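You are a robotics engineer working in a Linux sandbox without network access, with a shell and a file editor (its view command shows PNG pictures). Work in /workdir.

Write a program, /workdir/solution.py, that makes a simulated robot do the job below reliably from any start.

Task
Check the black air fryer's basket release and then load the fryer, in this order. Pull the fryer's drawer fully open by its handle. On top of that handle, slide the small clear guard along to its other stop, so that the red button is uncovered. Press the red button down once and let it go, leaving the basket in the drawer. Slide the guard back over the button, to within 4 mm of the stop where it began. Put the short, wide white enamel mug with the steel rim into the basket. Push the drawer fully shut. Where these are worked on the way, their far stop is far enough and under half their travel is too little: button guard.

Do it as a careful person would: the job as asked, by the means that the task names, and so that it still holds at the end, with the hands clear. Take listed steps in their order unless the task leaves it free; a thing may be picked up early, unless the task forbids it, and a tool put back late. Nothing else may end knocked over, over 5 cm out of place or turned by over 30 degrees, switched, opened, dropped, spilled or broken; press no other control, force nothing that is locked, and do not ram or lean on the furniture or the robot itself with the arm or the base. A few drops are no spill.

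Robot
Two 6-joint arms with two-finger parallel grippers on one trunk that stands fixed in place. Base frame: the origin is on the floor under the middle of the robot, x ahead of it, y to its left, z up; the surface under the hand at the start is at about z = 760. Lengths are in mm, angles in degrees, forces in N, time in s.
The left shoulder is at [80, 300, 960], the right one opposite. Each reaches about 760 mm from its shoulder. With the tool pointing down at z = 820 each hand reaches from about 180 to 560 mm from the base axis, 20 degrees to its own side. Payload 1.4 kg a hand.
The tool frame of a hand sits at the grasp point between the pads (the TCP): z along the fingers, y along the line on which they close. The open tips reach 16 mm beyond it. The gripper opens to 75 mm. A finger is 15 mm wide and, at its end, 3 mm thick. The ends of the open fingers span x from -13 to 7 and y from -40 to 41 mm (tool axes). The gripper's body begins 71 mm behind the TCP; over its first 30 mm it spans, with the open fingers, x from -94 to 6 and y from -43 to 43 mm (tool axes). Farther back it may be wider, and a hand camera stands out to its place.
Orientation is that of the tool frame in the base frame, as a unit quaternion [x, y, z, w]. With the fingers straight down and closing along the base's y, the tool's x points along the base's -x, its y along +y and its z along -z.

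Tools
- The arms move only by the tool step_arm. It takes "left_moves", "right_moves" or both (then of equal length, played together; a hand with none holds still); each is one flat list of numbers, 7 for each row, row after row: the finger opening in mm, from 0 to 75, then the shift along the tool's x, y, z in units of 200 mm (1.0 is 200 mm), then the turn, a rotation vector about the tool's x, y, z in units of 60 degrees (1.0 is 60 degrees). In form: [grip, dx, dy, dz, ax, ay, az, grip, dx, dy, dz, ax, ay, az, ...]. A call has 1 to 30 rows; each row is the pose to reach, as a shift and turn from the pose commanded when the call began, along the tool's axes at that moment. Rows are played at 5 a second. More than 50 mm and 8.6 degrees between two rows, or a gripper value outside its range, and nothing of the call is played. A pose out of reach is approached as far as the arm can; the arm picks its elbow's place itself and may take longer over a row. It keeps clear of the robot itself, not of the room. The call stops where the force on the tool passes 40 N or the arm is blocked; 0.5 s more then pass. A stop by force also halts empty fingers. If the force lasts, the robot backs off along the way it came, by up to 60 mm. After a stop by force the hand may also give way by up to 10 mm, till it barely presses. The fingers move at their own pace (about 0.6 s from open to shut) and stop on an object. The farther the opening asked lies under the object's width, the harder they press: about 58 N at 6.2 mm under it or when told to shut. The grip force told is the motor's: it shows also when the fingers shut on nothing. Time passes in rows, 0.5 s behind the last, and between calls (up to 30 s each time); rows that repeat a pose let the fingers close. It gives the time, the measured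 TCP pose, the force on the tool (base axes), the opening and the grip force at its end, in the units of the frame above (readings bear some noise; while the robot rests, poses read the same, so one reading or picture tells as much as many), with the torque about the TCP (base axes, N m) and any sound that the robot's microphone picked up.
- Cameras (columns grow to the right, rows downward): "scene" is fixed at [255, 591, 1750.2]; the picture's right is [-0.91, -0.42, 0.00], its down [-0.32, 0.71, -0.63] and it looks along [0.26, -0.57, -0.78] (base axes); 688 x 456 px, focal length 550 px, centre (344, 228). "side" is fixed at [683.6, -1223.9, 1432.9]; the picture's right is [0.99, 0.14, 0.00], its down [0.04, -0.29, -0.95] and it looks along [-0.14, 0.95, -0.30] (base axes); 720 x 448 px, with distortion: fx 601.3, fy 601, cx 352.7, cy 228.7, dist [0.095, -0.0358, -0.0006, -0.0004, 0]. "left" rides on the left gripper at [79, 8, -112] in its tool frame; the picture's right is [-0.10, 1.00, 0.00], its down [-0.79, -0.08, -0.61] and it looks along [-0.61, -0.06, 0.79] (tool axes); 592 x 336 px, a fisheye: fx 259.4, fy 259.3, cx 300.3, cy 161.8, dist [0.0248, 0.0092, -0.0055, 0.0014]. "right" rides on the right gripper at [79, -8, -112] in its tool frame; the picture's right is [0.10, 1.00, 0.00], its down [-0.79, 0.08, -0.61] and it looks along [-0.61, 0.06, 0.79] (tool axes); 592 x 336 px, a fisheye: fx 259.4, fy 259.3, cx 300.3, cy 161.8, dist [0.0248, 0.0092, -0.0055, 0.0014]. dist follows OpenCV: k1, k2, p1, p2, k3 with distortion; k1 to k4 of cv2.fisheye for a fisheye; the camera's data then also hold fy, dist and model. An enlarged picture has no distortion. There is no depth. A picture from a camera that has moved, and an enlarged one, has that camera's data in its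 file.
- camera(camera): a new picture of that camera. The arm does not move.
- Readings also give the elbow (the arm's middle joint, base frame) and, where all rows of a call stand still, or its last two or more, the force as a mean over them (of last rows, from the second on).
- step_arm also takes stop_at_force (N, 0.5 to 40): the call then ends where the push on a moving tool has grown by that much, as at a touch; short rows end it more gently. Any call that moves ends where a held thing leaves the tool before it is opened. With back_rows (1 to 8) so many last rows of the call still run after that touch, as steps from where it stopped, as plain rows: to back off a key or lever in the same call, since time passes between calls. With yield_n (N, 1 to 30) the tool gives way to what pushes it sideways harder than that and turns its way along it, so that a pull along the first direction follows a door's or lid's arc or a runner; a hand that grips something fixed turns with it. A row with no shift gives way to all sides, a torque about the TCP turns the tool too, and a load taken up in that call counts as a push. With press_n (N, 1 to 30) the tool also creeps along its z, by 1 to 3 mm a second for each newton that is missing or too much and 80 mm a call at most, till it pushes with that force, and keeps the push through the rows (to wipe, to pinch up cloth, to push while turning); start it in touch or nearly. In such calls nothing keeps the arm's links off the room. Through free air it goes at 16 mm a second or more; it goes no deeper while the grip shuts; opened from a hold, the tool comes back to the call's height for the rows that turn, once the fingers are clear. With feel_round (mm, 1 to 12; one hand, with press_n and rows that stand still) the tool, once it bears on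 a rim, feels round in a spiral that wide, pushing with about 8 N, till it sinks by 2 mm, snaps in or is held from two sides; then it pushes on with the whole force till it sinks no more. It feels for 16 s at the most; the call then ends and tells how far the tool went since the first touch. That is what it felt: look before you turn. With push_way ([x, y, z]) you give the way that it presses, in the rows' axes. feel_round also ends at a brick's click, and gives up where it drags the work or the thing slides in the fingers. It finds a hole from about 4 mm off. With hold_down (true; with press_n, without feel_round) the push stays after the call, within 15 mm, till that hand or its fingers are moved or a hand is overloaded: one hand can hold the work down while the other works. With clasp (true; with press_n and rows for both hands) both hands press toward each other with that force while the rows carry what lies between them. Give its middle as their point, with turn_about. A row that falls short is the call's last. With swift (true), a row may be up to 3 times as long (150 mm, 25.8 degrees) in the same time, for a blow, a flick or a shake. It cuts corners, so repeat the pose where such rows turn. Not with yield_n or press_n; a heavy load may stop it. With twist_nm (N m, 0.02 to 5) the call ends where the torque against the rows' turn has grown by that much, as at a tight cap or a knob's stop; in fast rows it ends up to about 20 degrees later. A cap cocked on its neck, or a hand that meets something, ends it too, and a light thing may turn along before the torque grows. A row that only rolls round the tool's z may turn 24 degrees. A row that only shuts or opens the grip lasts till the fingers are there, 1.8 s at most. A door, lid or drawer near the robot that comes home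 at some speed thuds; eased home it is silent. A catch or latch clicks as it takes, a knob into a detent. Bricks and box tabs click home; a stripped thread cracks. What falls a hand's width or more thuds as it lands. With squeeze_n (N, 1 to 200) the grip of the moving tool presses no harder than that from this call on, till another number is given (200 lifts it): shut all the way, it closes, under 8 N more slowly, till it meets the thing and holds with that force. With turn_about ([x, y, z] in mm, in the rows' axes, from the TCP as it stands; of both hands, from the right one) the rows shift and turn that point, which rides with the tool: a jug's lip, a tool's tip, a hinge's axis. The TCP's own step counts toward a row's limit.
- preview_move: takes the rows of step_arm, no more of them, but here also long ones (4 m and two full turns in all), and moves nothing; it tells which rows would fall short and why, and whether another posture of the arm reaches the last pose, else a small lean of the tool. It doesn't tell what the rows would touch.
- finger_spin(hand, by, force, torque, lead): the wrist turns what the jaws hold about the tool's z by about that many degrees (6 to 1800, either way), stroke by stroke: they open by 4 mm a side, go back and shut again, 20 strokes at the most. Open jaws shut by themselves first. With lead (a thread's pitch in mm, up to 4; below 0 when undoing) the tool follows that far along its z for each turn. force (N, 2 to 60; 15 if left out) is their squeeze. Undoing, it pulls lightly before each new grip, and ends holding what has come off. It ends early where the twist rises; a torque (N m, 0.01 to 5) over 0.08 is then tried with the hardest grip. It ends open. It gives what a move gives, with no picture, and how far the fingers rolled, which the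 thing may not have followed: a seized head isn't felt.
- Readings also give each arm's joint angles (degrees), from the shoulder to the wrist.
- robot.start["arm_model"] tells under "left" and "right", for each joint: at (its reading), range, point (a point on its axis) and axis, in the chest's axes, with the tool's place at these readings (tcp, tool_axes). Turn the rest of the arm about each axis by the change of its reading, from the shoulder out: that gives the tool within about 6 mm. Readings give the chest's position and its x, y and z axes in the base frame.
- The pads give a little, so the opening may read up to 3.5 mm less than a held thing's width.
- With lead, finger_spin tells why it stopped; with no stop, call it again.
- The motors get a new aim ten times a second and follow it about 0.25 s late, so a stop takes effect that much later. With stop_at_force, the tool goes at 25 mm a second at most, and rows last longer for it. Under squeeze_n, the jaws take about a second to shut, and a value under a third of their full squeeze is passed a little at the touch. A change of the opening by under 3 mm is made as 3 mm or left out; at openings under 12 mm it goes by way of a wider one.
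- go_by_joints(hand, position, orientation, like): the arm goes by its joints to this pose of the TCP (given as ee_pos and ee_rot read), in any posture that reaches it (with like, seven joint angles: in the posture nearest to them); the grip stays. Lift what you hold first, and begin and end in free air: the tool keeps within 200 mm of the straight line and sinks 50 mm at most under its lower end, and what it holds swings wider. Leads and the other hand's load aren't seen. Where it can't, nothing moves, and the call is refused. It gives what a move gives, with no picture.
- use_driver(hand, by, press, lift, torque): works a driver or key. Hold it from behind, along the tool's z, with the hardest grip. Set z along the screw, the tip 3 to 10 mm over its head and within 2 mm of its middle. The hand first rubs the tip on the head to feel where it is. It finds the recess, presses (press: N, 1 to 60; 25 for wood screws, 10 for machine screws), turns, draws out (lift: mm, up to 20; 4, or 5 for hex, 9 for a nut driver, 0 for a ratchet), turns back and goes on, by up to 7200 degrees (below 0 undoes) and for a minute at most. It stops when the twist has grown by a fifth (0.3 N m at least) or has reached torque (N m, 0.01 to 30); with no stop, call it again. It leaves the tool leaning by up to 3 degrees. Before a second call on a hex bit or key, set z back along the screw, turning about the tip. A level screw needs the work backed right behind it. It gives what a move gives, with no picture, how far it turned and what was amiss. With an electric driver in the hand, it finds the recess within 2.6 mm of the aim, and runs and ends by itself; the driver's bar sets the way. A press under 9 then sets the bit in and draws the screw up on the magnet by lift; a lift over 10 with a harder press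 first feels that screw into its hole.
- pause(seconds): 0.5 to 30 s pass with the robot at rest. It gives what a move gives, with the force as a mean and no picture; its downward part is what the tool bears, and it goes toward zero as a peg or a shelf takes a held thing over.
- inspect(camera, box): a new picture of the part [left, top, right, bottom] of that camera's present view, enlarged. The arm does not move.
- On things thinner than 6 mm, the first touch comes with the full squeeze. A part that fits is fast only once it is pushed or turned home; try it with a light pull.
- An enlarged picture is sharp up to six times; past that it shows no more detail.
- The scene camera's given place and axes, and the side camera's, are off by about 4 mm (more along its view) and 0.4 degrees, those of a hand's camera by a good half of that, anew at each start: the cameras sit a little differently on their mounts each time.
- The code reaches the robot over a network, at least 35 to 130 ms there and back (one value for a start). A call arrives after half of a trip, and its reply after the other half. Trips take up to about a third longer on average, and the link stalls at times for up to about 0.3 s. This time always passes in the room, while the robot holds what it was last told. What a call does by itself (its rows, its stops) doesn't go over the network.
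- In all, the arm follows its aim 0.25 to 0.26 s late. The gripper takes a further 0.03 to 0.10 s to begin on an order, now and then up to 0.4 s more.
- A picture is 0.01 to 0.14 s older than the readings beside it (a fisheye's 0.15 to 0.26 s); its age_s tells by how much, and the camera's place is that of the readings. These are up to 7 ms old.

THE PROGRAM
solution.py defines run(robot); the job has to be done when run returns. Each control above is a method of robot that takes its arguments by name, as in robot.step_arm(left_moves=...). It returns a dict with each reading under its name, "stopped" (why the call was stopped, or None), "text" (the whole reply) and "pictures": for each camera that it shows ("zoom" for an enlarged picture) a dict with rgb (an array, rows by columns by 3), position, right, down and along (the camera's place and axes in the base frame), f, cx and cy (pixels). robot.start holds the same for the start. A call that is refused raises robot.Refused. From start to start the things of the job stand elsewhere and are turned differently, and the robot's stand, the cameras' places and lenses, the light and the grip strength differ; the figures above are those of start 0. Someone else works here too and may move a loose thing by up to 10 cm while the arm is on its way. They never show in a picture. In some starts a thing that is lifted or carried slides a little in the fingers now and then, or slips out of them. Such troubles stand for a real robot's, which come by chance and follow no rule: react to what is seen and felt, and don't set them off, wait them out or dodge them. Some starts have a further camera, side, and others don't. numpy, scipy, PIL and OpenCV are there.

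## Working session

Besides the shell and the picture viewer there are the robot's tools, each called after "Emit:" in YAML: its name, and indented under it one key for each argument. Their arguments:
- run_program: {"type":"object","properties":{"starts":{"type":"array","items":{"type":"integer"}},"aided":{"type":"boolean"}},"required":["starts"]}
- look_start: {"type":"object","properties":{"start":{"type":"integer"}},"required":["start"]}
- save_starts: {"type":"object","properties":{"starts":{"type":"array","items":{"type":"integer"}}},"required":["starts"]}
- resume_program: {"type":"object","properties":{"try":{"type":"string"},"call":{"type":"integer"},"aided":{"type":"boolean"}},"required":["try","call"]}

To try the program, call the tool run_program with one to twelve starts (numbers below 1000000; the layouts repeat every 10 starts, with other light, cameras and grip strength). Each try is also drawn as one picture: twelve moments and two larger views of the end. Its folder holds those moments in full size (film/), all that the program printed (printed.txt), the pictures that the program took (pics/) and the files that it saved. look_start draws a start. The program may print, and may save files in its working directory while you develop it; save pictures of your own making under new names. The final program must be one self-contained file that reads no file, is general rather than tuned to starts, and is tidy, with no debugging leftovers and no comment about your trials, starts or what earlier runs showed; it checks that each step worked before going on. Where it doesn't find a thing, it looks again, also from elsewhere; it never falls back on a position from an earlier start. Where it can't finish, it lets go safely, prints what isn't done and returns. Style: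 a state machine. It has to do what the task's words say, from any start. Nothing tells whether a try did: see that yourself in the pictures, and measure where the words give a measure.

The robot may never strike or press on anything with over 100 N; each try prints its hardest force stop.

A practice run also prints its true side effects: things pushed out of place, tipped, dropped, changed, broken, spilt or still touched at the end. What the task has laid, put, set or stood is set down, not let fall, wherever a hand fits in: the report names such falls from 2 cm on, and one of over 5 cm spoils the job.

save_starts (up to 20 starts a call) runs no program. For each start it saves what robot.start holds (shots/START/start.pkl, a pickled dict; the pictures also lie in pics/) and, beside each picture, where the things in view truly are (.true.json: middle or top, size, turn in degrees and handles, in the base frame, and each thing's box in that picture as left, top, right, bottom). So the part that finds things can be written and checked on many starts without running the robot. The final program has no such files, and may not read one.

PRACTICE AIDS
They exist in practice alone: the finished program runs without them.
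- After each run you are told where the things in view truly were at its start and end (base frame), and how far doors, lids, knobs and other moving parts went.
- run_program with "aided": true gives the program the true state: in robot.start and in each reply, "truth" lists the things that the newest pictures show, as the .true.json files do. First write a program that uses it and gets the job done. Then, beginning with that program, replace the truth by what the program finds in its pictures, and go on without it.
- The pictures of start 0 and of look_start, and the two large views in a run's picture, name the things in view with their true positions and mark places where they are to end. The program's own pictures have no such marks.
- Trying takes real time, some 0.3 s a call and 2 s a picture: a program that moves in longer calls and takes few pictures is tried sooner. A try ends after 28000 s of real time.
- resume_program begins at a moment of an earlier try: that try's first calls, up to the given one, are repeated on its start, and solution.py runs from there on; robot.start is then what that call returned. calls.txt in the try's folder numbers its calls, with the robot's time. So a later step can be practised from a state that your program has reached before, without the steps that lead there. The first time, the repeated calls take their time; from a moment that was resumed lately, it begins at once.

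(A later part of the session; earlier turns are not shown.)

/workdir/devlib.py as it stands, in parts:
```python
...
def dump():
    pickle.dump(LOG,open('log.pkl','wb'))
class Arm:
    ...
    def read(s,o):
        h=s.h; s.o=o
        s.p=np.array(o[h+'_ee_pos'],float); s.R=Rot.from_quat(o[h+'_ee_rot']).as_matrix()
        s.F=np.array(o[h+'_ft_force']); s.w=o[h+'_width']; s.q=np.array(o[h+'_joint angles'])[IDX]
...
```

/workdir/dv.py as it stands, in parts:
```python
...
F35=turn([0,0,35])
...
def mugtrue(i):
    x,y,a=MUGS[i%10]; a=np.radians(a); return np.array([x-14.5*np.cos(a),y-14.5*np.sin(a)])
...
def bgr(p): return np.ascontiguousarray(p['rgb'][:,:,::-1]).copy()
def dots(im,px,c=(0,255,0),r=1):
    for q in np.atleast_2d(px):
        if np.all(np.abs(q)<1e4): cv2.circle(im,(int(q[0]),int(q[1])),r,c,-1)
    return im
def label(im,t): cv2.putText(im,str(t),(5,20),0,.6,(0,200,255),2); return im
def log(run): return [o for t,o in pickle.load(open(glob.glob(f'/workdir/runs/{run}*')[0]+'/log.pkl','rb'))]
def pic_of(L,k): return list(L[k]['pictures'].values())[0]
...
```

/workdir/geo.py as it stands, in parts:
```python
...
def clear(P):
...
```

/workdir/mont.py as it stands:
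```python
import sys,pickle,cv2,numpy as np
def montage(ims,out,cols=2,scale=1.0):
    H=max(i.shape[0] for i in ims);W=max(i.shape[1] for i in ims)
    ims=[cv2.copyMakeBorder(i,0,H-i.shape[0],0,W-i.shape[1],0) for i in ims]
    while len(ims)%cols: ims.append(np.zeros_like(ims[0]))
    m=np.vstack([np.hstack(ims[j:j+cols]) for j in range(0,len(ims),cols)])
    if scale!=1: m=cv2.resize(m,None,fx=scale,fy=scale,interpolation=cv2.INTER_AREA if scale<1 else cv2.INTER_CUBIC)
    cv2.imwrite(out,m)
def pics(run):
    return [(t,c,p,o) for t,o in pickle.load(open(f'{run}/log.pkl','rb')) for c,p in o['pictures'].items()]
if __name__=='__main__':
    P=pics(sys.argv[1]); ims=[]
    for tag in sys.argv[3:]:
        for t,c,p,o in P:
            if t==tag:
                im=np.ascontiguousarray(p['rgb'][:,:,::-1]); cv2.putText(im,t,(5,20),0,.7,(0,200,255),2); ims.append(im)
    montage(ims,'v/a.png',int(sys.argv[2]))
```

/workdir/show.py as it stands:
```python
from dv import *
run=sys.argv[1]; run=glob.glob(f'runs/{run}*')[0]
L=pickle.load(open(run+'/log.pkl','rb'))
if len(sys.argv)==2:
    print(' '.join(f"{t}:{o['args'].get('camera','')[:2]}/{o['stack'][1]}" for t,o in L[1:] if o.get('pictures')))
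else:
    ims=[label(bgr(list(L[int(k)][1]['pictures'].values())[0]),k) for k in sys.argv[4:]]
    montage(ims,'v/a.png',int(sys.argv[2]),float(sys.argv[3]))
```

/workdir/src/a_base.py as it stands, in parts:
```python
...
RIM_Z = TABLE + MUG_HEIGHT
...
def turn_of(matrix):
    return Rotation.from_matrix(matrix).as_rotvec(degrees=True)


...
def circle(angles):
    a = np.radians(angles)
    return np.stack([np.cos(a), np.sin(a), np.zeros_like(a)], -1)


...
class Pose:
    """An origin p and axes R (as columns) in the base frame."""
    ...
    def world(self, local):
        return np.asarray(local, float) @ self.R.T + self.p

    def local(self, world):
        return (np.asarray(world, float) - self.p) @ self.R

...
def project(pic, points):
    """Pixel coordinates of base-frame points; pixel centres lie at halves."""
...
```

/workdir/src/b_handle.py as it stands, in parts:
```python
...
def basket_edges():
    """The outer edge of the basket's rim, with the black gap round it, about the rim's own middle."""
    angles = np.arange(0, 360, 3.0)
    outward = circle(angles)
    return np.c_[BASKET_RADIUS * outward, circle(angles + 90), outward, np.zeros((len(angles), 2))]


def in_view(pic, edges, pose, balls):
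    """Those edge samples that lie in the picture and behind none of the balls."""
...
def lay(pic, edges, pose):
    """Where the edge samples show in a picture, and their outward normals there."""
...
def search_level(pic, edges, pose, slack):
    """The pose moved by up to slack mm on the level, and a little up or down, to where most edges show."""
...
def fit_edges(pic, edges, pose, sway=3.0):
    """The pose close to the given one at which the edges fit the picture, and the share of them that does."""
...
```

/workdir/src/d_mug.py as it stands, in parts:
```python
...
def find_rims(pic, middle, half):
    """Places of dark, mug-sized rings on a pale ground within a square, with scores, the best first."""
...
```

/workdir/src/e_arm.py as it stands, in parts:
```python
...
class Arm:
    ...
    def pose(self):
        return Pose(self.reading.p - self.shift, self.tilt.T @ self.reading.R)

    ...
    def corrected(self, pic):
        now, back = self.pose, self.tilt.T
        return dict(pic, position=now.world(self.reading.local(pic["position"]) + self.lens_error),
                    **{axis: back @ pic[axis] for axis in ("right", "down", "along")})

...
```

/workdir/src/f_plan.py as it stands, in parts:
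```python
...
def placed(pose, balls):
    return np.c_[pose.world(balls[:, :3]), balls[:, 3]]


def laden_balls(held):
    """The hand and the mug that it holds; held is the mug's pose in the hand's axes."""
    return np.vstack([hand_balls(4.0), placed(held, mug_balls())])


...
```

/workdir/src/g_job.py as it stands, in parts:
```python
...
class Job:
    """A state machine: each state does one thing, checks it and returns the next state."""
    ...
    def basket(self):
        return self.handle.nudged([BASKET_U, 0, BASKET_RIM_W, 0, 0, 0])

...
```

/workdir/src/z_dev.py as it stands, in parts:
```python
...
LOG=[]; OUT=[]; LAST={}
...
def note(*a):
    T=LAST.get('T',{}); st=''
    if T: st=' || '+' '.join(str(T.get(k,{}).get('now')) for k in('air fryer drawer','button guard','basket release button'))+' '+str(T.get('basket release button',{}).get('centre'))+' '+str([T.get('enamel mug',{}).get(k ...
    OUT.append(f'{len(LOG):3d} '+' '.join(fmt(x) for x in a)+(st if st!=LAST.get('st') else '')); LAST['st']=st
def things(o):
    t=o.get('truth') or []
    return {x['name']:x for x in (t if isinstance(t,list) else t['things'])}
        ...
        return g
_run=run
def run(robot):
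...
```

```bash
cd /workdir && cut -c1-230 runs/015_start6/out.txt
```

```text
  1 == survey
  2 lens left [ 0.4 -0.1 -1.6] || 0.0 0.0 -0.0 [579.0, 119.0, 950.0] [[343.0, -131.0, 799.0], 0]
  6 lens right [-5.5  0.5  3.5]
 10 fryer [569. 124. 955.] 35.28
 10 == find_mug
 14 guess 0.57 [ 325.2 -131.   836.5] (0.68 [ 325.2 -131.   836.5])
 14 votes 20.00 15.64 True
 15 == open_drawer
 19 button right [-0.8 -5.1 -2.3]
 20 sight [12.2  0.5 -3.9] [-0.5 -1.4  1.6] 0.94
 24 grasp 34.90 || 0.1 0.0 -0.0 [579.0, 118.0, 950.0] [[343.0, -131.0, 799.0], 0]
 33 crack False 9.62 [6.7 5.2 0.1] || 17.4 0.0 -0.0 [565.0, 109.0, 950.0] [[343.0, -131.0, 799.0], 0]
 54 pulled True [-236.4    2.6   -2. ] 15.42 [18.5 15.1 -2.7] || 235.0 0.0 -0.0 [387.0, -17.0, 950.0] [[343.0, -131.0, 799.0], 0]
 57 == open_guard || 234.7 0.0 -0.0 [387.0, -17.0, 950.0] [[343.0, -131.0, 799.0], 0]
 60 button right [-1.  -2.5 -1.3]
 61 sight [ 0.1 -0.1  1.8] [-0.3  0.2 -0.5] 0.90
 65 sight [ 0.5 -0.3  0.2] [-0.1  0.   0. ] 0.96
 65 guard (0.00 1.53 3.76)
 69 sight [-0.2  0.1  0.4] [-0.   0.1  0. ] 0.97
 79 pinch 32.30 [-3.2  0.3 -0.2] || 234.7 0.1 -0.0 [387.0, -17.0, 950.0] [[343.0, -131.0, 799.0], 0]
 89 slid True 13.97 32.50 [-26.1   0.9  -0.1] || 235.0 22.0 -0.0 [387.0, -17.0, 950.0] [[343.0, -131.0, 799.0], 0]
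 92 == open_guard
 96 sight [-0.5 -0.  -0.1] [-0.1 -0.1  0. ] 0.96
 96 guard (0.75 0.45 4.87)
 96 == hold_handle
101 button left [-12.1  -2.5   8.9]
103 grip [-1.9  7.1  0.2] [0. 0. 0.] 0.75
108 prop 19.00 [-44.4   6.  -76.3] [ 1.9 -0.5 -0.2] [ 2.3  0.1 -0.5]
110 == press_button || 235.0 22.0 -0.0 [386.0, -17.0, 949.0] [[343.0, -131.0, 799.0], 0]
114 button right [-0.5  2.6 -0.4]
115 sight [-0.5  0.  -0.1] [ 0.1 -0.3  0.2] 0.86
118 sight [ 0.  -0.1 -0.4] [-0.   0.1 -0. ] 0.95
118 guard (1.00 0.49 4.88)
122 sight [ 0.3 -1.2 -0.2] [0.4 0.6 0.2] 0.96
134 sight [-0.1 -0.7  0.2] [-0.  -0.5 -0.1] 0.97
134 press 0.00 [0.  0.1 8.2] -0.04 [-0.6  0.8 -0.4]
136 sight [-0.1  0.  -0.1] [ 0.1 -0.   0. ] 0.97
136 press 0.00 [1.2 0.5 8. ] 2.66 [1.  1.9 0.9]
138 sight [0.2 0.2 0.2] [-0.  -0.1  0. ] 0.95
138 press -0.25 [1.2 0.6 4.7] 2.56 [1.1 1.1 1.9]
140 sight [ 0.3  0.1 -0. ] [-0. -0. -0.] 0.95 || 235.0 22.0 0.1 [386.0, -17.0, 949.0] [[343.0, -131.0, 799.0], 0]
140 press 0.00 [0.4 0.2 1.3] 2.16 [1.9 1.5 2.1]
142 sight [-0.   0.2 -0.1] [ 0. -0. -0.] 0.95 || 235.0 22.0 1.2 [386.0, -17.0, 947.0] [[343.0, -131.0, 799.0], 0]
142 press 1.25 [0.4 0.1 0.1] 3.86 [1.4 2.8 4.3]
144 sight [ 0.  -0.3 -0.1] [-0.  0. -0.] 0.95 || 235.0 22.0 2.7 [386.0, -17.0, 946.0] [[343.0, -131.0, 799.0], 0]
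144 press 2.50 [ 0.3  0.2 -1.6] 5.06 [1.2 2.6 4.8]
145 SOUND heard: click || 235.0 22.0 4.6 [386.0, -17.0, 943.0] [[343.0, -131.0, 799.0], 0]
146 sight [-0.4 -0.  -0.8] [ 0.  -0.1 -0. ] 0.95
146 press 4.50 [ 0.3  0.4 -3.1] 5.76 [1.5 2.6 5.2]
148 sight [-0.2  0.  -0.3] [-0.  -0.1 -0. ] 0.95 || 235.0 22.0 5.0 [385.0, -17.0, 943.0] [[343.0, -131.0, 799.0], 0]
148 press 5.00 [ 0.5  0.5 -3.7] 7.86 [2.8 2.7 6.1]
149 == shut_guard || 235.0 22.0 -0.0 [385.0, -17.0, 948.0] [[343.0, -131.0, 799.0], 0]
154 sight [-0.5  0.8  0.2] [-0.3 -0.2 -0.2] 0.91
154 guard (1.00 0.50 4.87)
158 sight [ 0.4  1.4 -0.4] [0.1 0.2 0.1] 0.98
163 pinch 32.30 [-24.3  -0.2  -1.3]
172 slid True 11.13 32.10 [-1.7 -0.3 -1. ] || 235.0 -0.0 -0.0 [385.0, -17.0, 948.0] [[343.0, -131.0, 799.0], 0]
175 == shut_guard || 235.0 0.0 -0.0 [385.0, -17.0, 948.0] [[343.0, -131.0, 799.0], 0]
179 sight [-0.3 -0.1  0.4] [-0.1 -0.2  0. ] 0.92
179 guard (0.00 1.57 3.83)
179 == free_handle
186 == find_mug || 235.0 0.0 -0.0 [386.0, -16.0, 950.0] [[343.0, -131.0, 799.0], 0]
191 guess 0.58 [ 325.2 -131.   836.5] (0.67 [ 325.2 -131.   836.5])
191 votes 25.00 13.51 True
192 == take_mug
198 rim left 0.46 [ -5.3 -15.5   9.1] [-4.  -3.2  0. ] 0.91
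198 votes 20.00 17.25 20.00 10.71
198 take [ 315.8 -141.4  836.5] [ 281.8 -161.1  824.5] -59.93
204 rim left 0.57 [-0.5 -2.5  1.1] [-0.3  1.1  0. ] 0.74
204 votes 20.00 22.47 20.00 13.84
207 mug grip 4.60 || 235.0 0.0 -0.0 [386.0, -16.0, 950.0] [[337.0, -126.0, 799.0], 0]
214 held [-0.7  3.7 -2. ] [ 0.2  0.1 -0. ] 0.53 4.60 [ -0.3  39.3 -10.6] || 235.0 0.0 -0.0 [386.0, -16.0, 950.0] [[337.0, -125.0, 810.0], 1]
214 == load_mug
216 held [ 0.5 -3.  -0.3] [-2.3 -0.4  0. ] 0.55 4.60 [-3.  39.3 -9.2] || 235.0 0.0 -0.0 [386.0, -16.0, 950.0] [[334.0, -126.0, 1004.0], 8]
216 way 13.94 [488.6  62.5 874.7] -50.41 [163.    8.  -70.5] -6.09
218 held [-0.2  1.3 -1.1] [ 0.8  0.3 -0. ] 0.52 4.60 [-1.4 39.3 -8.7] || 235.0 0.0 -0.0 [386.0, -16.0, 950.0] [[501.0, 130.0, 1025.0], 7]
219 basket [-50.2  -8.6  -9. ] [0. 0. 0.] nan
219 way 14.18 [489.5  61.5 875.7] -50.04 [163.    8.  -70.5]
247 foot 9.43 -7.00 [ 4.3 -2.  -0.8] || 235.0 0.0 0.1 [385.0, -17.0, 947.0] [[499.0, 66.0, 861.0], 2]
248 foot 7.43 -3.34 [ 5.  -2.4  0.6] || 235.0 0.0 0.0 [385.0, -17.0, 946.0] [[499.0, 66.0, 858.0], 2]
249 foot 4.53 -1.78 [ 2.5 -0.3  1.3] || 235.0 0.0 -0.0 [384.0, -18.0, 945.0] [[499.0, 66.0, 856.0], 2]
250 foot 3.29 -0.36 [3.2 0.  1. ] || 235.0 0.0 -0.0 [384.0, -18.0, 945.0] [[499.0, 66.0, 855.0], 2]
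251 foot 1.04 -0.66 [ 3.6 -3.1  0.4] || 235.0 0.0 -0.0 [383.0, -18.0, 944.0] [[499.0, 66.0, 852.0], 2]
252 foot -0.14 0.14 [ 3.  -1.5  1.8] || 235.0 0.0 -0.0 [383.0, -18.0, 943.0] [[499.0, 66.0, 851.0], 2]
255 == check_basket || 234.9 0.0 -0.0 [386.0, -16.0, 950.0] [[502.0, 69.0, 847.0], 0]
257 pale 4044.00 4572.00
260 pale 4044.00 3404.00
260 == shut_drawer
264 button right [-4.4  1.7 -7.2]
265 sight [ 4.6  0.2 -1.5] [-0.6 -1.1  1.4] 0.96
269 grasp 35.00 || 235.0 0.0 -0.0 [386.0, -16.0, 950.0] [[501.0, 69.0, 847.0], 0]
284 SOUND heard: click || 0.5 0.0 -0.0 [578.0, 118.0, 950.0] [[694.0, 203.0, 847.0], 0]
285 pushed True [ 0.5 -1.   2. ] 8.30 [-12.2 -10.1   1.8] || -0.0 0.0 -0.0 [579.0, 119.0, 950.0] [[694.0, 204.0, 847.0], 0]
```

```bash
cd /workdir; cp solution.py v/sol_015.py; for s in 1 4; do grep -v ' sight \| button \| press ' runs/015_start$s/out.txt | cut -c1-200; echo; done
```

```text
  1 == survey
  2 lens left [ 3.9  2.2 -2.8] || 0.0 0.0 -0.0 [629.0, 119.0, 950.0] [[459.0, -97.0, 799.0], 0]
  4 lens right [-3.2 -0.1  5.2]
  8 fryer [625.1 119.7 955. ] 36.16
  8 == find_mug
 12 guess 0.43 [ 447.9 -102.4  836.5] (0.60 [ 431.4 -129.4  836.5])
 12 votes 100.00 6.46 False
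 13 guess 1.00 [ 431.4 -129.4  836.5] (0.76 [444.9 -97.9 836.5])
 13 votes 35.00 13.00 True
 14 == move_mug
 16 move [ 431.4 -129.4  836.5] [ 447.8 -165.1  824.5] [ 327.8 -205.1  824.5] 24.65
 21 rim right 0.55 [14.3 25.   2.3] [ 2.9 -1.8  0. ] 0.76
 21 votes 15.00 12.76 5.00 8.98
 26 rim right 0.59 [ 1.8  0.9 -1.4] [ 0.5 -0.2  0. ] 0.74
 26 votes 10.00 14.15 355.00 10.28
 30 mug grip 5.30 || 0.0 0.0 -0.0 [629.0, 119.0, 950.0] [[461.0, -98.0, 800.0], 1]
 33 held [6.3 1.1 0.5] [0.6 0.5 0. ] 0.44 5.30 [ -8.1  39.3 -11.5] || 0.0 0.0 -0.0 [629.0, 119.0, 950.0] [[461.0, -98.0, 814.0], 1]
 36 held [-0.2 -0.1 -0.6] [ 0.9 -0.3 -0. ] 0.52 5.30 [ -7.8  39.3 -10.9] || 0.0 0.0 -0.0 [629.0, 119.0, 950.0] [[327.0, -160.0, 814.0], 2]
 36 foot 10.40 -5.04 [ 2.2  2.2 -2.8]
 37 foot 9.54 0.10 [ 1.5  0.5 -1. ] || 0.0 0.0 -0.0 [629.0, 119.0, 950.0] [[330.0, -159.0, 813.0], 1]
 38 foot 5.15 1.43 [-0.6  0.3  0.9] || 0.0 0.0 -0.0 [629.0, 119.0, 950.0] [[330.0, -159.0, 809.0], 1]
 39 foot 2.05 1.42 [0.  0.1 0.9] || 0.0 0.0 -0.0 [629.0, 119.0, 950.0] [[330.0, -160.0, 806.0], 1]
 40 foot -0.75 0.62 [-1.4  0.4  1. ] || 0.0 0.0 -0.0 [629.0, 119.0, 950.0] [[330.0, -159.0, 803.0], 1]
 42 == find_mug || 0.0 0.0 -0.0 [629.0, 119.0, 950.0] [[330.0, -160.0, 799.0], 0]
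 48 guess 0.44 [ 317.4 -165.4  836.5] (0.57 [ 317.4 -166.9  836.5])
 48 votes 40.00 8.11 True
 49 == open_drawer
 58 grasp 34.60 || 0.0 -0.0 -0.0 [629.0, 119.0, 950.0] [[330.0, -160.0, 799.0], 0]
 67 crack False 8.51 [7.5 5.6 0.4] || 16.8 0.0 -0.0 [615.0, 109.0, 950.0] [[330.0, -160.0, 799.0], 0]
 88 pulled True [-236.     3.9   -1.1] 13.67 [20.7 16.3 -8. ] || 235.0 0.0 -0.0 [437.0, -16.0, 950.0] [[330.0, -160.0, 799.0], 0]
 91 == open_guard || 235.0 0.0 -0.0 [437.0, -17.0, 950.0] [[330.0, -160.0, 799.0], 0]
 99 guard (0.00 1.46 3.57)
115 pinch 40.60 [-2.7  0.9 -4.9]
127 pinch 32.30 [-1.   0.4 -0.6] || 235.0 -0.0 -0.0 [437.0, -17.0, 950.0] [[330.0, -160.0, 799.0], 0]
136 slid True 11.04 32.30 [-23.5   0.8  -0.6] || 235.0 22.0 -0.0 [437.0, -17.0, 950.0] [[330.0, -160.0, 799.0], 0]
139 == open_guard
143 guard (1.75 0.47 4.74)
143 == hold_handle
150 grip [10.7 -9.2 -8.3] [-1.1  5.3 -2.5] 0.87
156 prop 17.80 [-45.    4.7 -73.5] [-1.3  1.6  2.8] [ 1.7 -0.1 -5.3] || 232.8 22.0 -0.0 [439.0, -16.0, 950.0] [[330.0, -160.0, 799.0], 0]
158 == press_button
167 guard (1.50 0.46 4.86)
191 SOUND heard: click || 233.0 22.0 4.0 [438.0, -16.0, 946.0] [[330.0, -160.0, 799.0], 0]
197 == shut_guard || 233.0 22.0 -0.0 [438.0, -16.0, 950.0] [[330.0, -160.0, 799.0], 0]
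202 guard (1.25 0.46 4.68)
215 pinch 32.30 [-23.9   0.3  -1.2] || 233.2 22.0 -0.0 [438.0, -16.0, 950.0] [[330.0, -160.0, 799.0], 0]
223 slid True 11.75 32.30 [-1.8  0.5 -1.2] || 233.2 -0.0 -0.0 [438.0, -16.0, 950.0] [[330.0, -160.0, 799.0], 0]
226 == shut_guard || 233.2 0.4 -0.0 [438.0, -16.0, 950.0] [[330.0, -160.0, 799.0], 0]
231 guard (0.25 1.49 3.59)
231 == free_handle
238 == find_mug
244 guess 0.43 [ 317.4 -165.4  836.5] (0.58 [ 317.4 -166.9  836.5])
244 votes 40.00 9.08 True
245 == take_mug
251 rim left 0.59 [ 1.4 24.1 -4.7] [ 1.6  1.7 -0. ] 0.92
251 votes 40.00 19.87 40.00 15.33
251 take [ 321.2 -145.1  836.5] [ 287.3 -165.   824.5] -59.59
257 rim left 0.56 [ 0.7 -0.3 -1.4] [-0.5  0.7 -0. ] 0.64
257 votes 40.00 26.40 40.00 16.47
260 mug grip 4.30 || 233.3 0.4 -0.0 [438.0, -16.0, 950.0] [[327.0, -152.0, 800.0], 1]
266 held [ 0.3  1.7 -1.6] [ 0.7 -0.5  0. ] 0.43 4.30 [ -2.3  39.3 -10.3] || 233.3 0.4 -0.0 [438.0, -16.0, 950.0] [[327.0, -153.0, 814.0], 1]
266 == load_mug
268 held [-0.1 -0.5 -0.2] [-0.  -1.2  0. ] 0.46 4.30 [-2.7 39.2 -9.9] || 233.3 0.4 -0.0 [438.0, -16.0, 950.0] [[323.0, -150.0, 1011.0], 13]
268 way 13.43 [531.7  67.4 875.4] -61.50 [163.    8.  -70.5] 5.65
270 held [ 0.2  1.7 -1.6] [-1.5  0.9  0. ] 0.52 4.00 [-0.5 39.2 -9.1] || 233.3 0.4 -0.0 [438.0, -16.0, 950.0] [[550.0, 130.0, 1028.0], 18]
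271 basket [-50.3  -7.8  -9. ] [0. 0. 0.] nan
271 way 14.29 [530.6  69.2 876.5] -65.44 [163.    8.  -70.5]
300 foot 11.59 1.38 [ 2.6 -0.2  0.3] || 233.5 0.4 1.2 [429.0, -22.0, 929.0] [[542.0, 53.0, 865.0], 2]
301 foot 7.90 4.63 [ 1.3 -0.1  1.2] || 233.5 0.4 1.5 [429.0, -22.0, 929.0] [[543.0, 53.0, 862.0], 2]
302 foot 3.85 5.37 [ 2.9 -1.   2.7] || 233.6 0.4 1.6 [429.0, -22.0, 929.0] [[545.0, 52.0, 858.0], 3]
303 foot 1.77 5.68 [ 2.1 -0.5  1.7] || 233.6 0.4 1.4 [429.0, -22.0, 929.0] [[547.0, 51.0, 857.0], 3]
304 foot 1.29 7.18 [ 2.6 -1.9  2.4] || 233.7 0.4 1.3 [429.0, -22.0, 929.0] [[547.0, 51.0, 856.0], 3]
305 foot -0.74 7.18 [ 2.  -0.4  2.5] || 233.8 0.4 1.1 [429.0, -22.0, 929.0] [[547.0, 51.0, 854.0], 3]
308 == check_basket || 235.0 0.4 -0.0 [427.0, -22.0, 930.0] [[548.0, 52.0, 836.0], 3]
310 pale 5276.00 2640.00
313 pale 5276.00 2644.00
313 == shut_drawer
323 grasp 35.60 || 235.0 0.4 -0.0 [427.0, -22.0, 931.0] [[548.0, 52.0, 836.0], 3]
347 SOUND heard: click || 0.5 0.4 -0.0 [628.0, 118.0, 950.0] [[744.0, 189.0, 847.0], 0]
348 pushed True [ 9.  -4.2 21.7] 7.79 [-17.6 -14.5   7.6] || -0.0 0.4 -0.0 [629.0, 118.0, 950.0] [[745.0, 189.0, 847.0], 0]

  1 == survey
  2 lens left [-3.2 -2.   1.9] || 0.0 0.0 -0.0 [579.0, 119.0, 950.0] [[354.0, -318.0, 799.0], 0]
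  4 lens right [-5.2  1.5 -1.8]
  8 fryer [574.5 113.7 955. ] 34.99
  8 == find_mug
 12 guess 0.62 [ 353.5 -333.6  836.5] (0.71 [ 353.5 -333.6  836.5])
 12 votes 95.00 6.18 True
 13 == move_mug
 15 move [ 353.5 -333.6  836.5] [ 349.  -372.6  824.5] [ 269.  -232.6  824.5] -6.51
 20 rim right 0.77 [-5.6  0.4  3. ] [-0.   0.8 -0. ] 0.92
 20 votes 95.00 13.26 95.00 10.17
 25 rim right 0.68 [ 2.1  0.6 -5. ] [ 0.3 -1.9 -0. ] 0.70
 25 votes 95.00 19.87 100.00 13.35
 28 mug grip 4.00 || 0.0 0.0 -0.0 [579.0, 119.0, 950.0] [[355.0, -320.0, 800.0], 1]
 31 held [-0.8 -3.9 -5. ] [-0.8 -0.9 -0. ] 0.57 4.00 [-5.  39.3 -6.3] || 0.0 0.0 -0.0 [579.0, 119.0, 950.0] [[354.0, -320.0, 812.0], 2]
 33 held [-0.1 -0.1 -1.2] [-0.1 -1.   0. ] 0.53 4.00 [-4.9 39.2 -5.2] || 0.0 0.0 -0.0 [579.0, 119.0, 950.0] [[277.0, -182.0, 811.0], 2]
 33 foot 5.03 -1.55 [ 1.1 -0.3 -2.4]
 34 foot 3.63 0.07 [3.  0.1 0. ] || 0.0 0.0 -0.0 [579.0, 119.0, 950.0] [[276.0, -182.0, 810.0], 2]
 35 foot 2.33 0.95 [ 0.6 -1.3  0.4] || 0.0 0.0 -0.0 [579.0, 119.0, 950.0] [[277.0, -182.0, 809.0], 2]
 36 foot 0.13 0.75 [-0.3 -0.8  0.6] || 0.0 0.0 -0.0 [579.0, 119.0, 950.0] [[277.0, -182.0, 807.0], 2]
 38 == find_mug || 0.0 0.0 -0.0 [579.0, 119.0, 950.0] [[275.0, -179.0, 799.0], 0]
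 44 guess 0.68 [ 274.  -194.1  836.5] (0.73 [ 274.  -194.1  836.5])
 44 votes 95.00 5.61 False
 45 guess 1.00 [ 274.  -194.1  836.5] (0.79 [ 274.  -180.6  836.5])
 45 votes 95.00 5.61 False
 49 guess 1.00 [ 274.  -194.1  836.5] (0.58 [ 272.5 -194.1  836.5])
 49 votes 100.00 12.80 True
 50 == open_drawer
 59 grasp 35.60 || 0.1 -0.0 -0.0 [579.0, 119.0, 950.0] [[275.0, -179.0, 799.0], 0]
 68 crack False 10.55 [5.7 5.  0. ] || 17.3 0.0 -0.0 [565.0, 109.0, 950.0] [[275.0, -179.0, 799.0], 0]
 88 pulled True [-235.     2.    -1.3] 14.23 [16.6 11.7 -2.6] || 235.0 -0.0 -0.0 [387.0, -16.0, 950.0] [[275.0, -179.0, 799.0], 0]
 91 == open_guard || 234.9 0.0 -0.0 [387.0, -16.0, 950.0] [[275.0, -179.0, 799.0], 0]
 99 guard (0.00 1.49 3.80)
107 pinch 32.30 [-1.  -0.3 -2.2] || 234.9 -0.0 -0.0 [387.0, -16.0, 950.0] [[275.0, -179.0, 799.0], 0]
117 slid True 14.15 32.60 [-24.    0.9  -3.1] || 235.0 22.0 -0.0 [386.0, -17.0, 949.0] [[275.0, -179.0, 799.0], 0]
120 == open_guard || 235.0 22.0 -0.0 [387.0, -16.0, 950.0] [[275.0, -179.0, 799.0], 0]
123 guard (1.50 0.50 4.77)
123 == hold_handle
130 grip [-0.4  0.3  0.9] [0. 0. 0.] 0.79
135 prop 18.90 [-43.6   6.3 -77.1] [ 1.9  0.7 -0.1] [ 1.  -0.3  0. ] || 235.0 22.0 -0.0 [386.0, -17.0, 949.0] [[275.0, -179.0, 799.0], 0]
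137 == press_button
145 guard (1.25 0.47 4.75)
167 SOUND heard: click || 235.0 22.0 3.1 [386.0, -17.0, 946.0] [[275.0, -179.0, 799.0], 0]
173 == shut_guard || 235.0 22.0 -0.0 [386.0, -17.0, 948.0] [[275.0, -179.0, 799.0], 0]
182 guard (0.75 0.47 4.80)
190 pinch 32.30 [-24.7  -1.1  -1.5]
199 slid True 13.04 31.90 [-2.4 -2.1 -1.5] || 235.0 -0.0 -0.0 [386.0, -17.0, 949.0] [[275.0, -179.0, 799.0], 0]
202 == shut_guard || 235.0 0.0 -0.0 [386.0, -17.0, 949.0] [[275.0, -179.0, 799.0], 0]
207 guard (0.00 1.51 3.85)
207 == free_handle
214 == find_mug || 235.0 0.0 -0.0 [387.0, -16.0, 950.0] [[275.0, -179.0, 799.0], 0]
219 guess 0.68 [ 274.  -194.1  836.5] (0.73 [ 274.  -194.1  836.5])
219 votes 95.00 5.65 False
220 guess 1.00 [ 274.  -194.1  836.5] (0.71 [ 274.  -180.6  836.5])
220 votes 95.00 5.65 False
224 guess 1.00 [ 274.  -194.1  836.5] (0.61 [ 271.  -194.1  836.5])
224 votes 100.00 13.93 True
225 == take_mug
232 rim left 0.68 [1.9 1.7 3.6] [-2.3 -0.9  0. ] 0.90
232 votes 100.00 14.55 100.00 7.58
232 take [ 274.7 -189.4  836.5] [ 310.7 -173.6  824.5] -66.31
237 rim left 0.55 [ 0.8 -0.8 -0.8] [ 0.1 -0.2  0. ] 0.69
237 votes 100.00 13.54 320.00 8.89
241 mug grip 4.60 || 235.0 0.0 -0.0 [387.0, -16.0, 950.0] [[277.0, -178.0, 800.0], 1]
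246 held [-1.5 -0.4 -1.2] [ 0.5  0.2 -0. ] 0.43 4.60 [ -5.5 -39.3  -9.4] || 235.0 0.0 -0.0 [387.0, -16.0, 950.0] [[276.0, -177.0, 813.0], 1]
246 == load_mug
248 held [-0.6 -0.2 -0.6] [ 0.1  0.6 -0. ] 0.55 4.60 [ -5.8 -39.3  -8.6] || 235.0 0.0 -0.0 [387.0, -16.0, 950.0] [[274.0, -177.0, 1005.0], 13]
248 way 14.87 [535.9 103.1 874.9] -44.39 [151.    4.  -70.5] 84.87
250 held [0.4 0.1 0.9] [ 0.4 -0.2 -0. ] 0.49 4.60 [ -5.8 -39.3  -9.6] || 235.0 0.0 -0.0 [387.0, -16.0, 950.0] [[472.0, 117.0, 1024.0], 14]
251 basket [-50.1  -8.8  -9. ] [0. 0. 0.] nan
251 way 14.22 [542.2  95.  874.3] -63.76 [151.    8.  -70.5]
278 foot 9.21 -15.60 [ 1.   0.4 -2.9] || 235.0 0.0 -0.0 [387.0, -16.0, 950.0] [[471.0, 59.0, 861.0], 1]
279 foot 8.19 -11.07 [ 7.8 -2.5 -0.1] || 235.0 0.0 -0.0 [387.0, -16.0, 950.0] [[472.0, 59.0, 860.0], 1]
280 foot 4.10 -10.26 [ 8.3 -2.2 -0.2] || 235.0 0.0 -0.0 [387.0, -16.0, 950.0] [[472.0, 59.0, 856.0], 1]
281 foot 3.22 -8.70 [ 6.4 -2.8 -1.3] || 235.0 0.0 -0.0 [387.0, -16.0, 950.0] [[472.0, 59.0, 855.0], 1]
282 foot 0.99 -8.90 [ 6.8 -2.3 -0.1] || 235.0 0.0 -0.0 [387.0, -16.0, 950.0] [[472.0, 59.0, 853.0], 1]
283 foot -0.41 -8.30 [ 6.6 -1.3 -1.3] || 235.0 0.0 -0.0 [387.0, -16.0, 950.0] [[472.0, 59.0, 852.0], 1]
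286 == check_basket || 235.0 0.0 -0.0 [387.0, -16.0, 950.0] [[473.0, 60.0, 847.0], 0]
288 pale 4040.00 2540.00
291 pale 4040.00 2524.00
291 == shut_drawer
300 grasp 35.60 || 235.0 0.0 -0.0 [386.0, -16.0, 950.0] [[473.0, 61.0, 847.0], 0]
315 SOUND heard: click || 0.6 0.0 -0.0 [578.0, 118.0, 950.0] [[665.0, 195.0, 847.0], 0]
316 pushed True [-0.5  0.7  1.4] 8.08 [-10.1  -8.6   0.5] || -0.0 0.0 -0.0 [579.0, 119.0, 950.0] [[665.0, 195.0, 847.0], 0]
```

```bash
cd /workdir
python3 show.py 015_start6; python3 show.py 015_start1; python3 show.py 015_start4
cat > t_bask.py <<'E'
from dv import *
ims=[]
for run in ('015_start6','015_start1','015_start4'):
    L=log(run)
    for k,o in enumerate(L):
        if o.get('pictures') and k and 'sight_basket' in o['stack']:
            ims.append(label(bgr(pic_of(L,k)),f'{run} {k}'))
montage(ims,'v/a.png',3,0.9)
E
python3 t_bask.py
```

```text
1:le/calibrate 5:ri/calibrate 9:sc/<genexpr> 12:sc/find_mug 13:sc/find_mug 18:ri/sight_button 19:ri/sight_top 59:ri/sight_button 60:ri/sight_top 64:ri/sight_top 68:ri/sight_top 95:ri/sight_top 100:le/sight_button 102:le/sight_grip 113:ri/sight_button 114:ri/sight_top 117:ri/sight_top 121:ri/sight_top 133:ri/sight_top 135:ri/sight_top 137:ri/sight_top 139:ri/sight_top 141:ri/sight_top 143:ri/sight_top 145:ri/sight_top 147:ri/sight_top 153:ri/sight_top 157:ri/sight_top 178:ri/sight_top 189:sc/find_mug 190:sc/find_mug 196:le/sight_mug 197:le/sight_mug 202:le/sight_mug 203:le/sight_mug 213:le/sight_held 215:le/sight_held 217:le/sight_held 218:le/sight_basket 255:le/check_basket 256:sc/check_basket 259:sc/check_basket 263:ri/sight_button 264:ri/sight_top
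1:le/calibrate 3:ri/calibrate 7:sc/<genexpr> 10:sc/find_mug 11:sc/find_mug 12:si/find_mug 14:sc/move_mug 19:ri/sight_mug 20:ri/sight_mug 24:ri/sight_mug 25:ri/sight_mug 32:ri/sight_held 35:ri/sight_held 46:sc/find_mug 47:sc/find_mug 52:ri/sight_button 53:ri/sight_top 93:ri/sight_button 94:ri/sight_top 98:ri/sight_top 103:ri/sight_top 142:ri/sight_top 147:le/sight_button 149:le/sight_grip 161:ri/sight_button 162:ri/sight_top 166:ri/sight_top 176:ri/sight_top 181:ri/sight_top 183:ri/sight_top 185:ri/sight_top 187:ri/sight_top 189:ri/sight_top 191:ri/sight_top 193:ri/sight_top 195:ri/sight_top 201:ri/sight_top 211:ri/sight_top 230:ri/sight_top 242:sc/find_mug 243:sc/find_mug 249:le/sight_mug 250:le/sight_mug 255:le/sight_mug 256:le/sight_mug 265:le/sight_held 267:le/sight_held 269:le/sight_held 270:le/sight_basket 308:le/check_basket 309:sc/check_basket 312:sc/check_basket 316:ri/sight_button 317:ri/sight_top
1:le/calibrate 3:ri/calibrate 7:sc/<genexpr> 10:sc/find_mug 11:sc/find_mug 13:sc/move_mug 18:ri/sight_mug 19:ri/sight_mug 23:ri/sight_mug 24:ri/sight_mug 30:ri/sight_held 32:ri/sight_held 42:sc/find_mug 43:sc/find_mug 44:si/find_mug 48:ri/find_mug 53:ri/sight_button 54:ri/sight_top 93:ri/sight_button 94:ri/sight_top 98:ri/sight_top 102:ri/sight_top 122:ri/sight_top 127:le/sight_button 129:le/sight_grip 140:ri/sight_button 141:ri/sight_top 144:ri/sight_top 148:ri/sight_top 157:ri/sight_top 159:ri/sight_top 161:ri/sight_top 163:ri/sight_top 165:ri/sight_top 167:ri/sight_top 169:ri/sight_top 171:ri/sight_top 181:ri/sight_top 186:ri/sight_top 206:ri/sight_top 217:sc/find_mug 218:sc/find_mug 219:si/find_mug 223:ri/find_mug 230:le/sight_mug 231:le/sight_mug 235:le/sight_mug 236:le/sight_mug 245:le/sight_held 247:le/sight_held 249:le/sight_held 250:le/sight_basket 286:le/check_basket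 287:sc/check_basket 290:sc/check_basket 294:ri/sight_button 295:ri/sight_top
```

View /workdir/v/a.png

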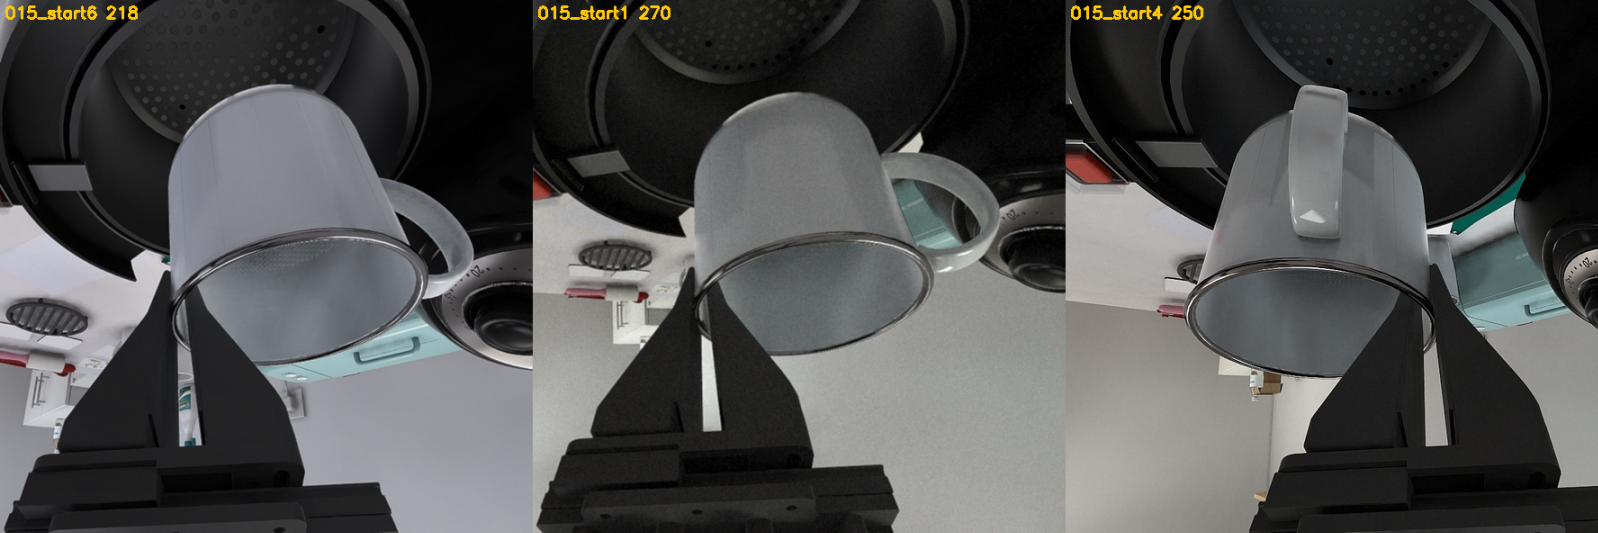

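```bash
cd /workdir && cat > replay.py <<'E'
"""replay(run, upto): run the program on logged replies; returns job when call `upto` has been answered and the next one is asked (or stop_in function returns)."""
from dv import *
import dv
exec(open('/workdir/src/z_dev.py').read().split('_run=run')[0], dv.__dict__)
from dv import things,truemug,fmt
class Halt(BaseException): pass
class Fake:
    class Refused(Exception): pass
    def __init__(s,L,upto): s.L=L; s.k=0; s.start=L[0]; s.upto=upto
    def __getattr__(s,n):
        def g(**k):
            s.k+=1
            if s.k>s.upto or s.k>=len(s.L): raise Halt
            o=s.L[s.k]
            if set(k)!=set(o['args']): print('diverged at',s.k,n,list(k),list(o['args'])); raise Halt
            dv.LOG.append(0); dv.LAST.setdefault('T',{}).update(things(o))
            return o
        return g
def replay(run,upto,hook=None):
    L=log(run); r=Fake(L,upto); box={}
    dv.LOG[:]=[0]; dv.OUT[:]=[]; dv.LAST.clear()
    init=dv.Job.__init__
    def i2(self,robot): init(self,robot); box['job']=self
    dv.Job.__init__=i2
    try: dv.run(r)
    except Halt: pass
    finally: dv.Job.__init__=init
    return box['job'],L
E
cat > t_bask.py <<'E'
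from replay import *
import copy
out={}
for run,k in (('015_start6',218),('015_start1',270),('015_start4',250)):
    t=time.time(); job,L=replay(run,k-1); left=job.left
    pic=left.corrected(pic_of(L,k)); T=dict(dv.LAST['T']); T.update(things(L[k]))
    out[run]=dict(pic=pic,pose=(left.pose.p,left.pose.R),held=(job.held.p,job.held.R),basket=(job.basket.p,job.basket.R),T=T)
    print(run,time.time()-t,left.shift,turn_of(left.tilt),T['enamel mug'],T.get('air fryer basket'),T.get('fryer basket'))
pickle.dump(out,open('v/bask.pkl','wb'))
E
python3 t_bask.py
```

```text
015_start6 17.159372091293335 [ 0.    0.   17.66] [-4.3  -2.18 -0.04] {'name': 'enamel mug', 'centre': [501.0, 130.0, 1025.0], 'size': [112.0, 83.0, 78.0], 'yaw': 39.0, 'tilt': 7, 'foot_top_z': [979.0, 1071.0]} {'name': 'air fryer basket', 'top': [517.0, 75.0, 807.0], 'size': [170.0, 170.0], 'yaw': -145.0} {'name': 'fryer basket', 'centre': [517.0, 75.0, 866.0], 'size': [201.0, 201.0, 143.0], 'yaw': -145.0, 'tilt': 0, 'foot_top_z': [794.0, 937.0]}
015_start1 22.84471893310547 [0.   0.   5.45] [ 1.15  2.42 -0.  ] {'name': 'enamel mug', 'centre': [550.0, 130.0, 1028.0], 'size': [112.0, 83.0, 78.0], 'yaw': 48.0, 'tilt': 18, 'foot_top_z': [974.0, 1082.0]} {'name': 'air fryer basket', 'top': [569.0, 76.0, 807.0], 'size': [170.0, 170.0], 'yaw': -145.0} {'name': 'fryer basket', 'centre': [569.0, 76.0, 866.0], 'size': [201.0, 201.0, 143.0], 'yaw': -145.0, 'tilt': 0, 'foot_top_z': [794.0, 937.0]}
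015_start4 22.12248682975769 [-0.   -0.   11.84] [-2.14 -1.04  0.01] {'name': 'enamel mug', 'centre': [472.0, 117.0, 1024.0], 'size': [112.0, 83.0, 78.0], 'yaw': 118.0, 'tilt': 14, 'foot_top_z': [971.0, 1077.0]} {'name': 'air fryer basket', 'top': [517.0, 75.0, 807.0], 'size': [170.0, 170.0], 'yaw': -145.0} {'name': 'fryer basket', 'centre': [517.0, 75.0, 866.0], 'size': [201.0, 201.0, 143.0], 'yaw': -145.0, 'tilt': 0, 'foot_top_z': [794.0, 937.0]}
```

```bash
cd /workdir && cat > t_bask2.py <<'E'
from dv import *
D=pickle.load(open('v/bask.pkl','rb')); ims=[]
for run,d in D.items():
    pic=d['pic']; pose=Pose(*d['pose']); held=Pose(*d['held']); basket=Pose(*d['basket']); T=d['T']
    B=laden_balls(held); balls=placed(pose,B[B[:,2]>-70])
    e=in_view(pic,basket_edges(),basket,balls)
    s0=search_level(pic,e,basket,36); e=in_view(pic,basket_edges(),s0,balls)
    mug=pose@held
    mc=mug.world([14.5,0,-37.5]); 
    for sway in (1.0,3.0,0.2):
        seen,share=fit_edges(pic,e,s0,sway=sway)
        true=(np.array(T['enamel mug']['centre'])-np.r_[T['fryer basket']['centre'][:2],937])@F35
        print(run,len(e),sway,basket.local(s0.p),basket.local(seen.p),turn_of(basket.R.T@seen.R),round(share,2),'rel',seen.local(mc),'true',true,'unanchored',basket.local(mc),'tilt',np.degrees(np.arccos((seen.R.T@mug.R)[2,2])).round(1),T['enamel mug']['tilt'])
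    im=cv2.convertScaleAbs(bgr(pic),alpha=2); dots(im,lay(pic,e,seen)[0]); ims.append(im)
montage(ims,'v/a.png',3,1.0)
E
python3 t_bask2.py
```

```text
015_start6 61 1.0 [-1.58  2.96 -6.  ] [-1.46  3.43 -5.  ] [-0.09 -1.77 -0.01] 0.68 rel [17.68 49.32 88.72] true [18.44 54.23 88.  ] unanchored [13.47 52.89 84.14] tilt 5.9 7
015_start6 61 3.0 [-1.58  2.96 -6.  ] [-1.48  3.42 -4.91] [-0.14 -1.85 -0.03] 0.68 rel [17.8  49.26 88.65] true [18.44 54.23 88.  ] unanchored [13.47 52.89 84.14] tilt 5.9 7
015_start6 61 0.2 [-1.58  2.96 -6.  ] [-1.34  4.12 -5.07] [ 0.09 -0.34  0.  ] 0.54 rel [15.34 48.91 89.04] true [18.44 54.23 88.  ] unanchored [13.47 52.89 84.14] tilt 5.8 7
015_start1 54 1.0 [ 0.56  3.31 -9.  ] [ 0.72  2.8  -9.07] [-1.56  1.68  0.01] 0.62 rel [18.75 52.68 89.39] true [15.41 55.13 91.  ] unanchored [22.07 57.89 78.26] tilt 17.6 18
015_start1 54 3.0 [ 0.56  3.31 -9.  ] [ 0.8   2.86 -9.09] [-1.74  1.85 -0.07] 0.64 rel [18.34 52.36 89.62] true [15.41 55.13 91.  ] unanchored [22.07 57.89 78.26] tilt 17.4 18
015_start1 54 0.2 [ 0.56  3.31 -9.  ] [ 0.36  2.46 -9.71] [ 0.02  0.27 -0.  ] 0.61 rel [21.3  55.46 88.05] true [15.41 55.13 91.  ] unanchored [22.07 57.89 78.26] tilt 19.3 18
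015_start4 59 1.0 [ 2.21  5.78 -9.  ] [ 2.43  5.05 -8.76] [ 1.49 -1.25 -0.  ] 0.82 rel [-13.92  62.14  88.15] true [-12.77  60.22  87.  ] unanchored [-13.43  64.88  80.66] tilt 15.3 14
015_start4 59 3.0 [ 2.21  5.78 -9.  ] [ 2.43  5.08 -8.72] [ 1.6 -1.3  0. ] 0.82 rel [-13.85  62.28  88.01] true [-12.77  60.22  87.  ] unanchored [-13.43  64.88  80.66] tilt 15.4 14
015_start4 59 0.2 [ 2.21  5.78 -9.  ] [ 2.53  4.96 -8.85] [ 0.2  -0.41 -0.  ] 0.73 rel [-15.33  60.24  89.4 ] true [-12.77  60.22  87.  ] unanchored [-13.43  64.88  80.66] tilt 14.0 14
```

View /workdir/v/a.png

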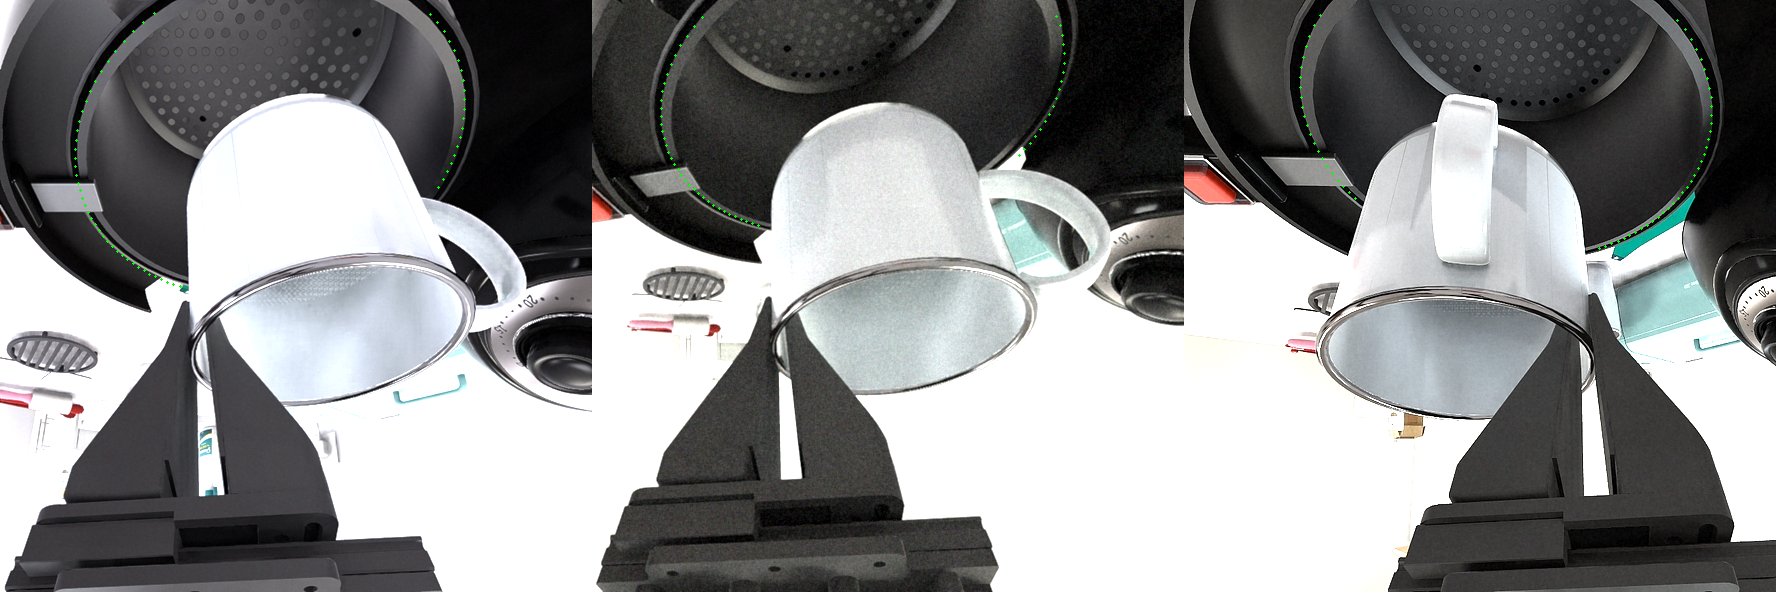

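```bash
cd /workdir && cat > t_x.py <<'E'
from dv import *
L=log('015_start1'); ims=[]
tr=np.r_[mugtrue(1),RIM_Z]
for k in (11,12,19,20):
    p=pic_of(L,k); im=bgr(p)
    r=find_rims(p,tr,45); print(k,r)
    if k<19:
        dots(im,project(p,r[0][1]+40*circle(np.arange(0,360,10.))),(0,0,255))
    ims.append(label(im,k))
print(pic_of(L,11)['position'])
montage(ims,'v/a.png',4,0.8)
E
python3 t_x.py
```

```text
11 [(0.5934330224990845, array([ 431.72, -129.2 ,  836.5 ])), (0.12056148797273636, array([491.72, -85.7 , 836.5 ])), (0.1054181382060051, array([403.22, -63.2 , 836.5 ]))]
12 [(0.7527840733528137, array([445.22, -97.7 , 836.5 ])), (0.07164476811885834, array([ 490.22, -123.2 ,  836.5 ])), (0.04317040741443634, array([491.72, -63.2 , 836.5 ]))]
19 [(0.30520981550216675, array([445.22, -88.7 , 836.5 ])), (0.22588996589183807, array([ 490.22, -138.2 ,  836.5 ])), (0.13195720314979553, array([ 422.72, -139.7 ,  836.5 ]))]
20 [(0.31308606266975403, array([448.22, -87.2 , 836.5 ])), (0.18971280753612518, array([ 490.22, -136.7 ,  836.5 ])), (0.10494409501552582, array([ 422.72, -139.7 ,  836.5 ]))]
[ 255.  -430.9 1811.8]
```

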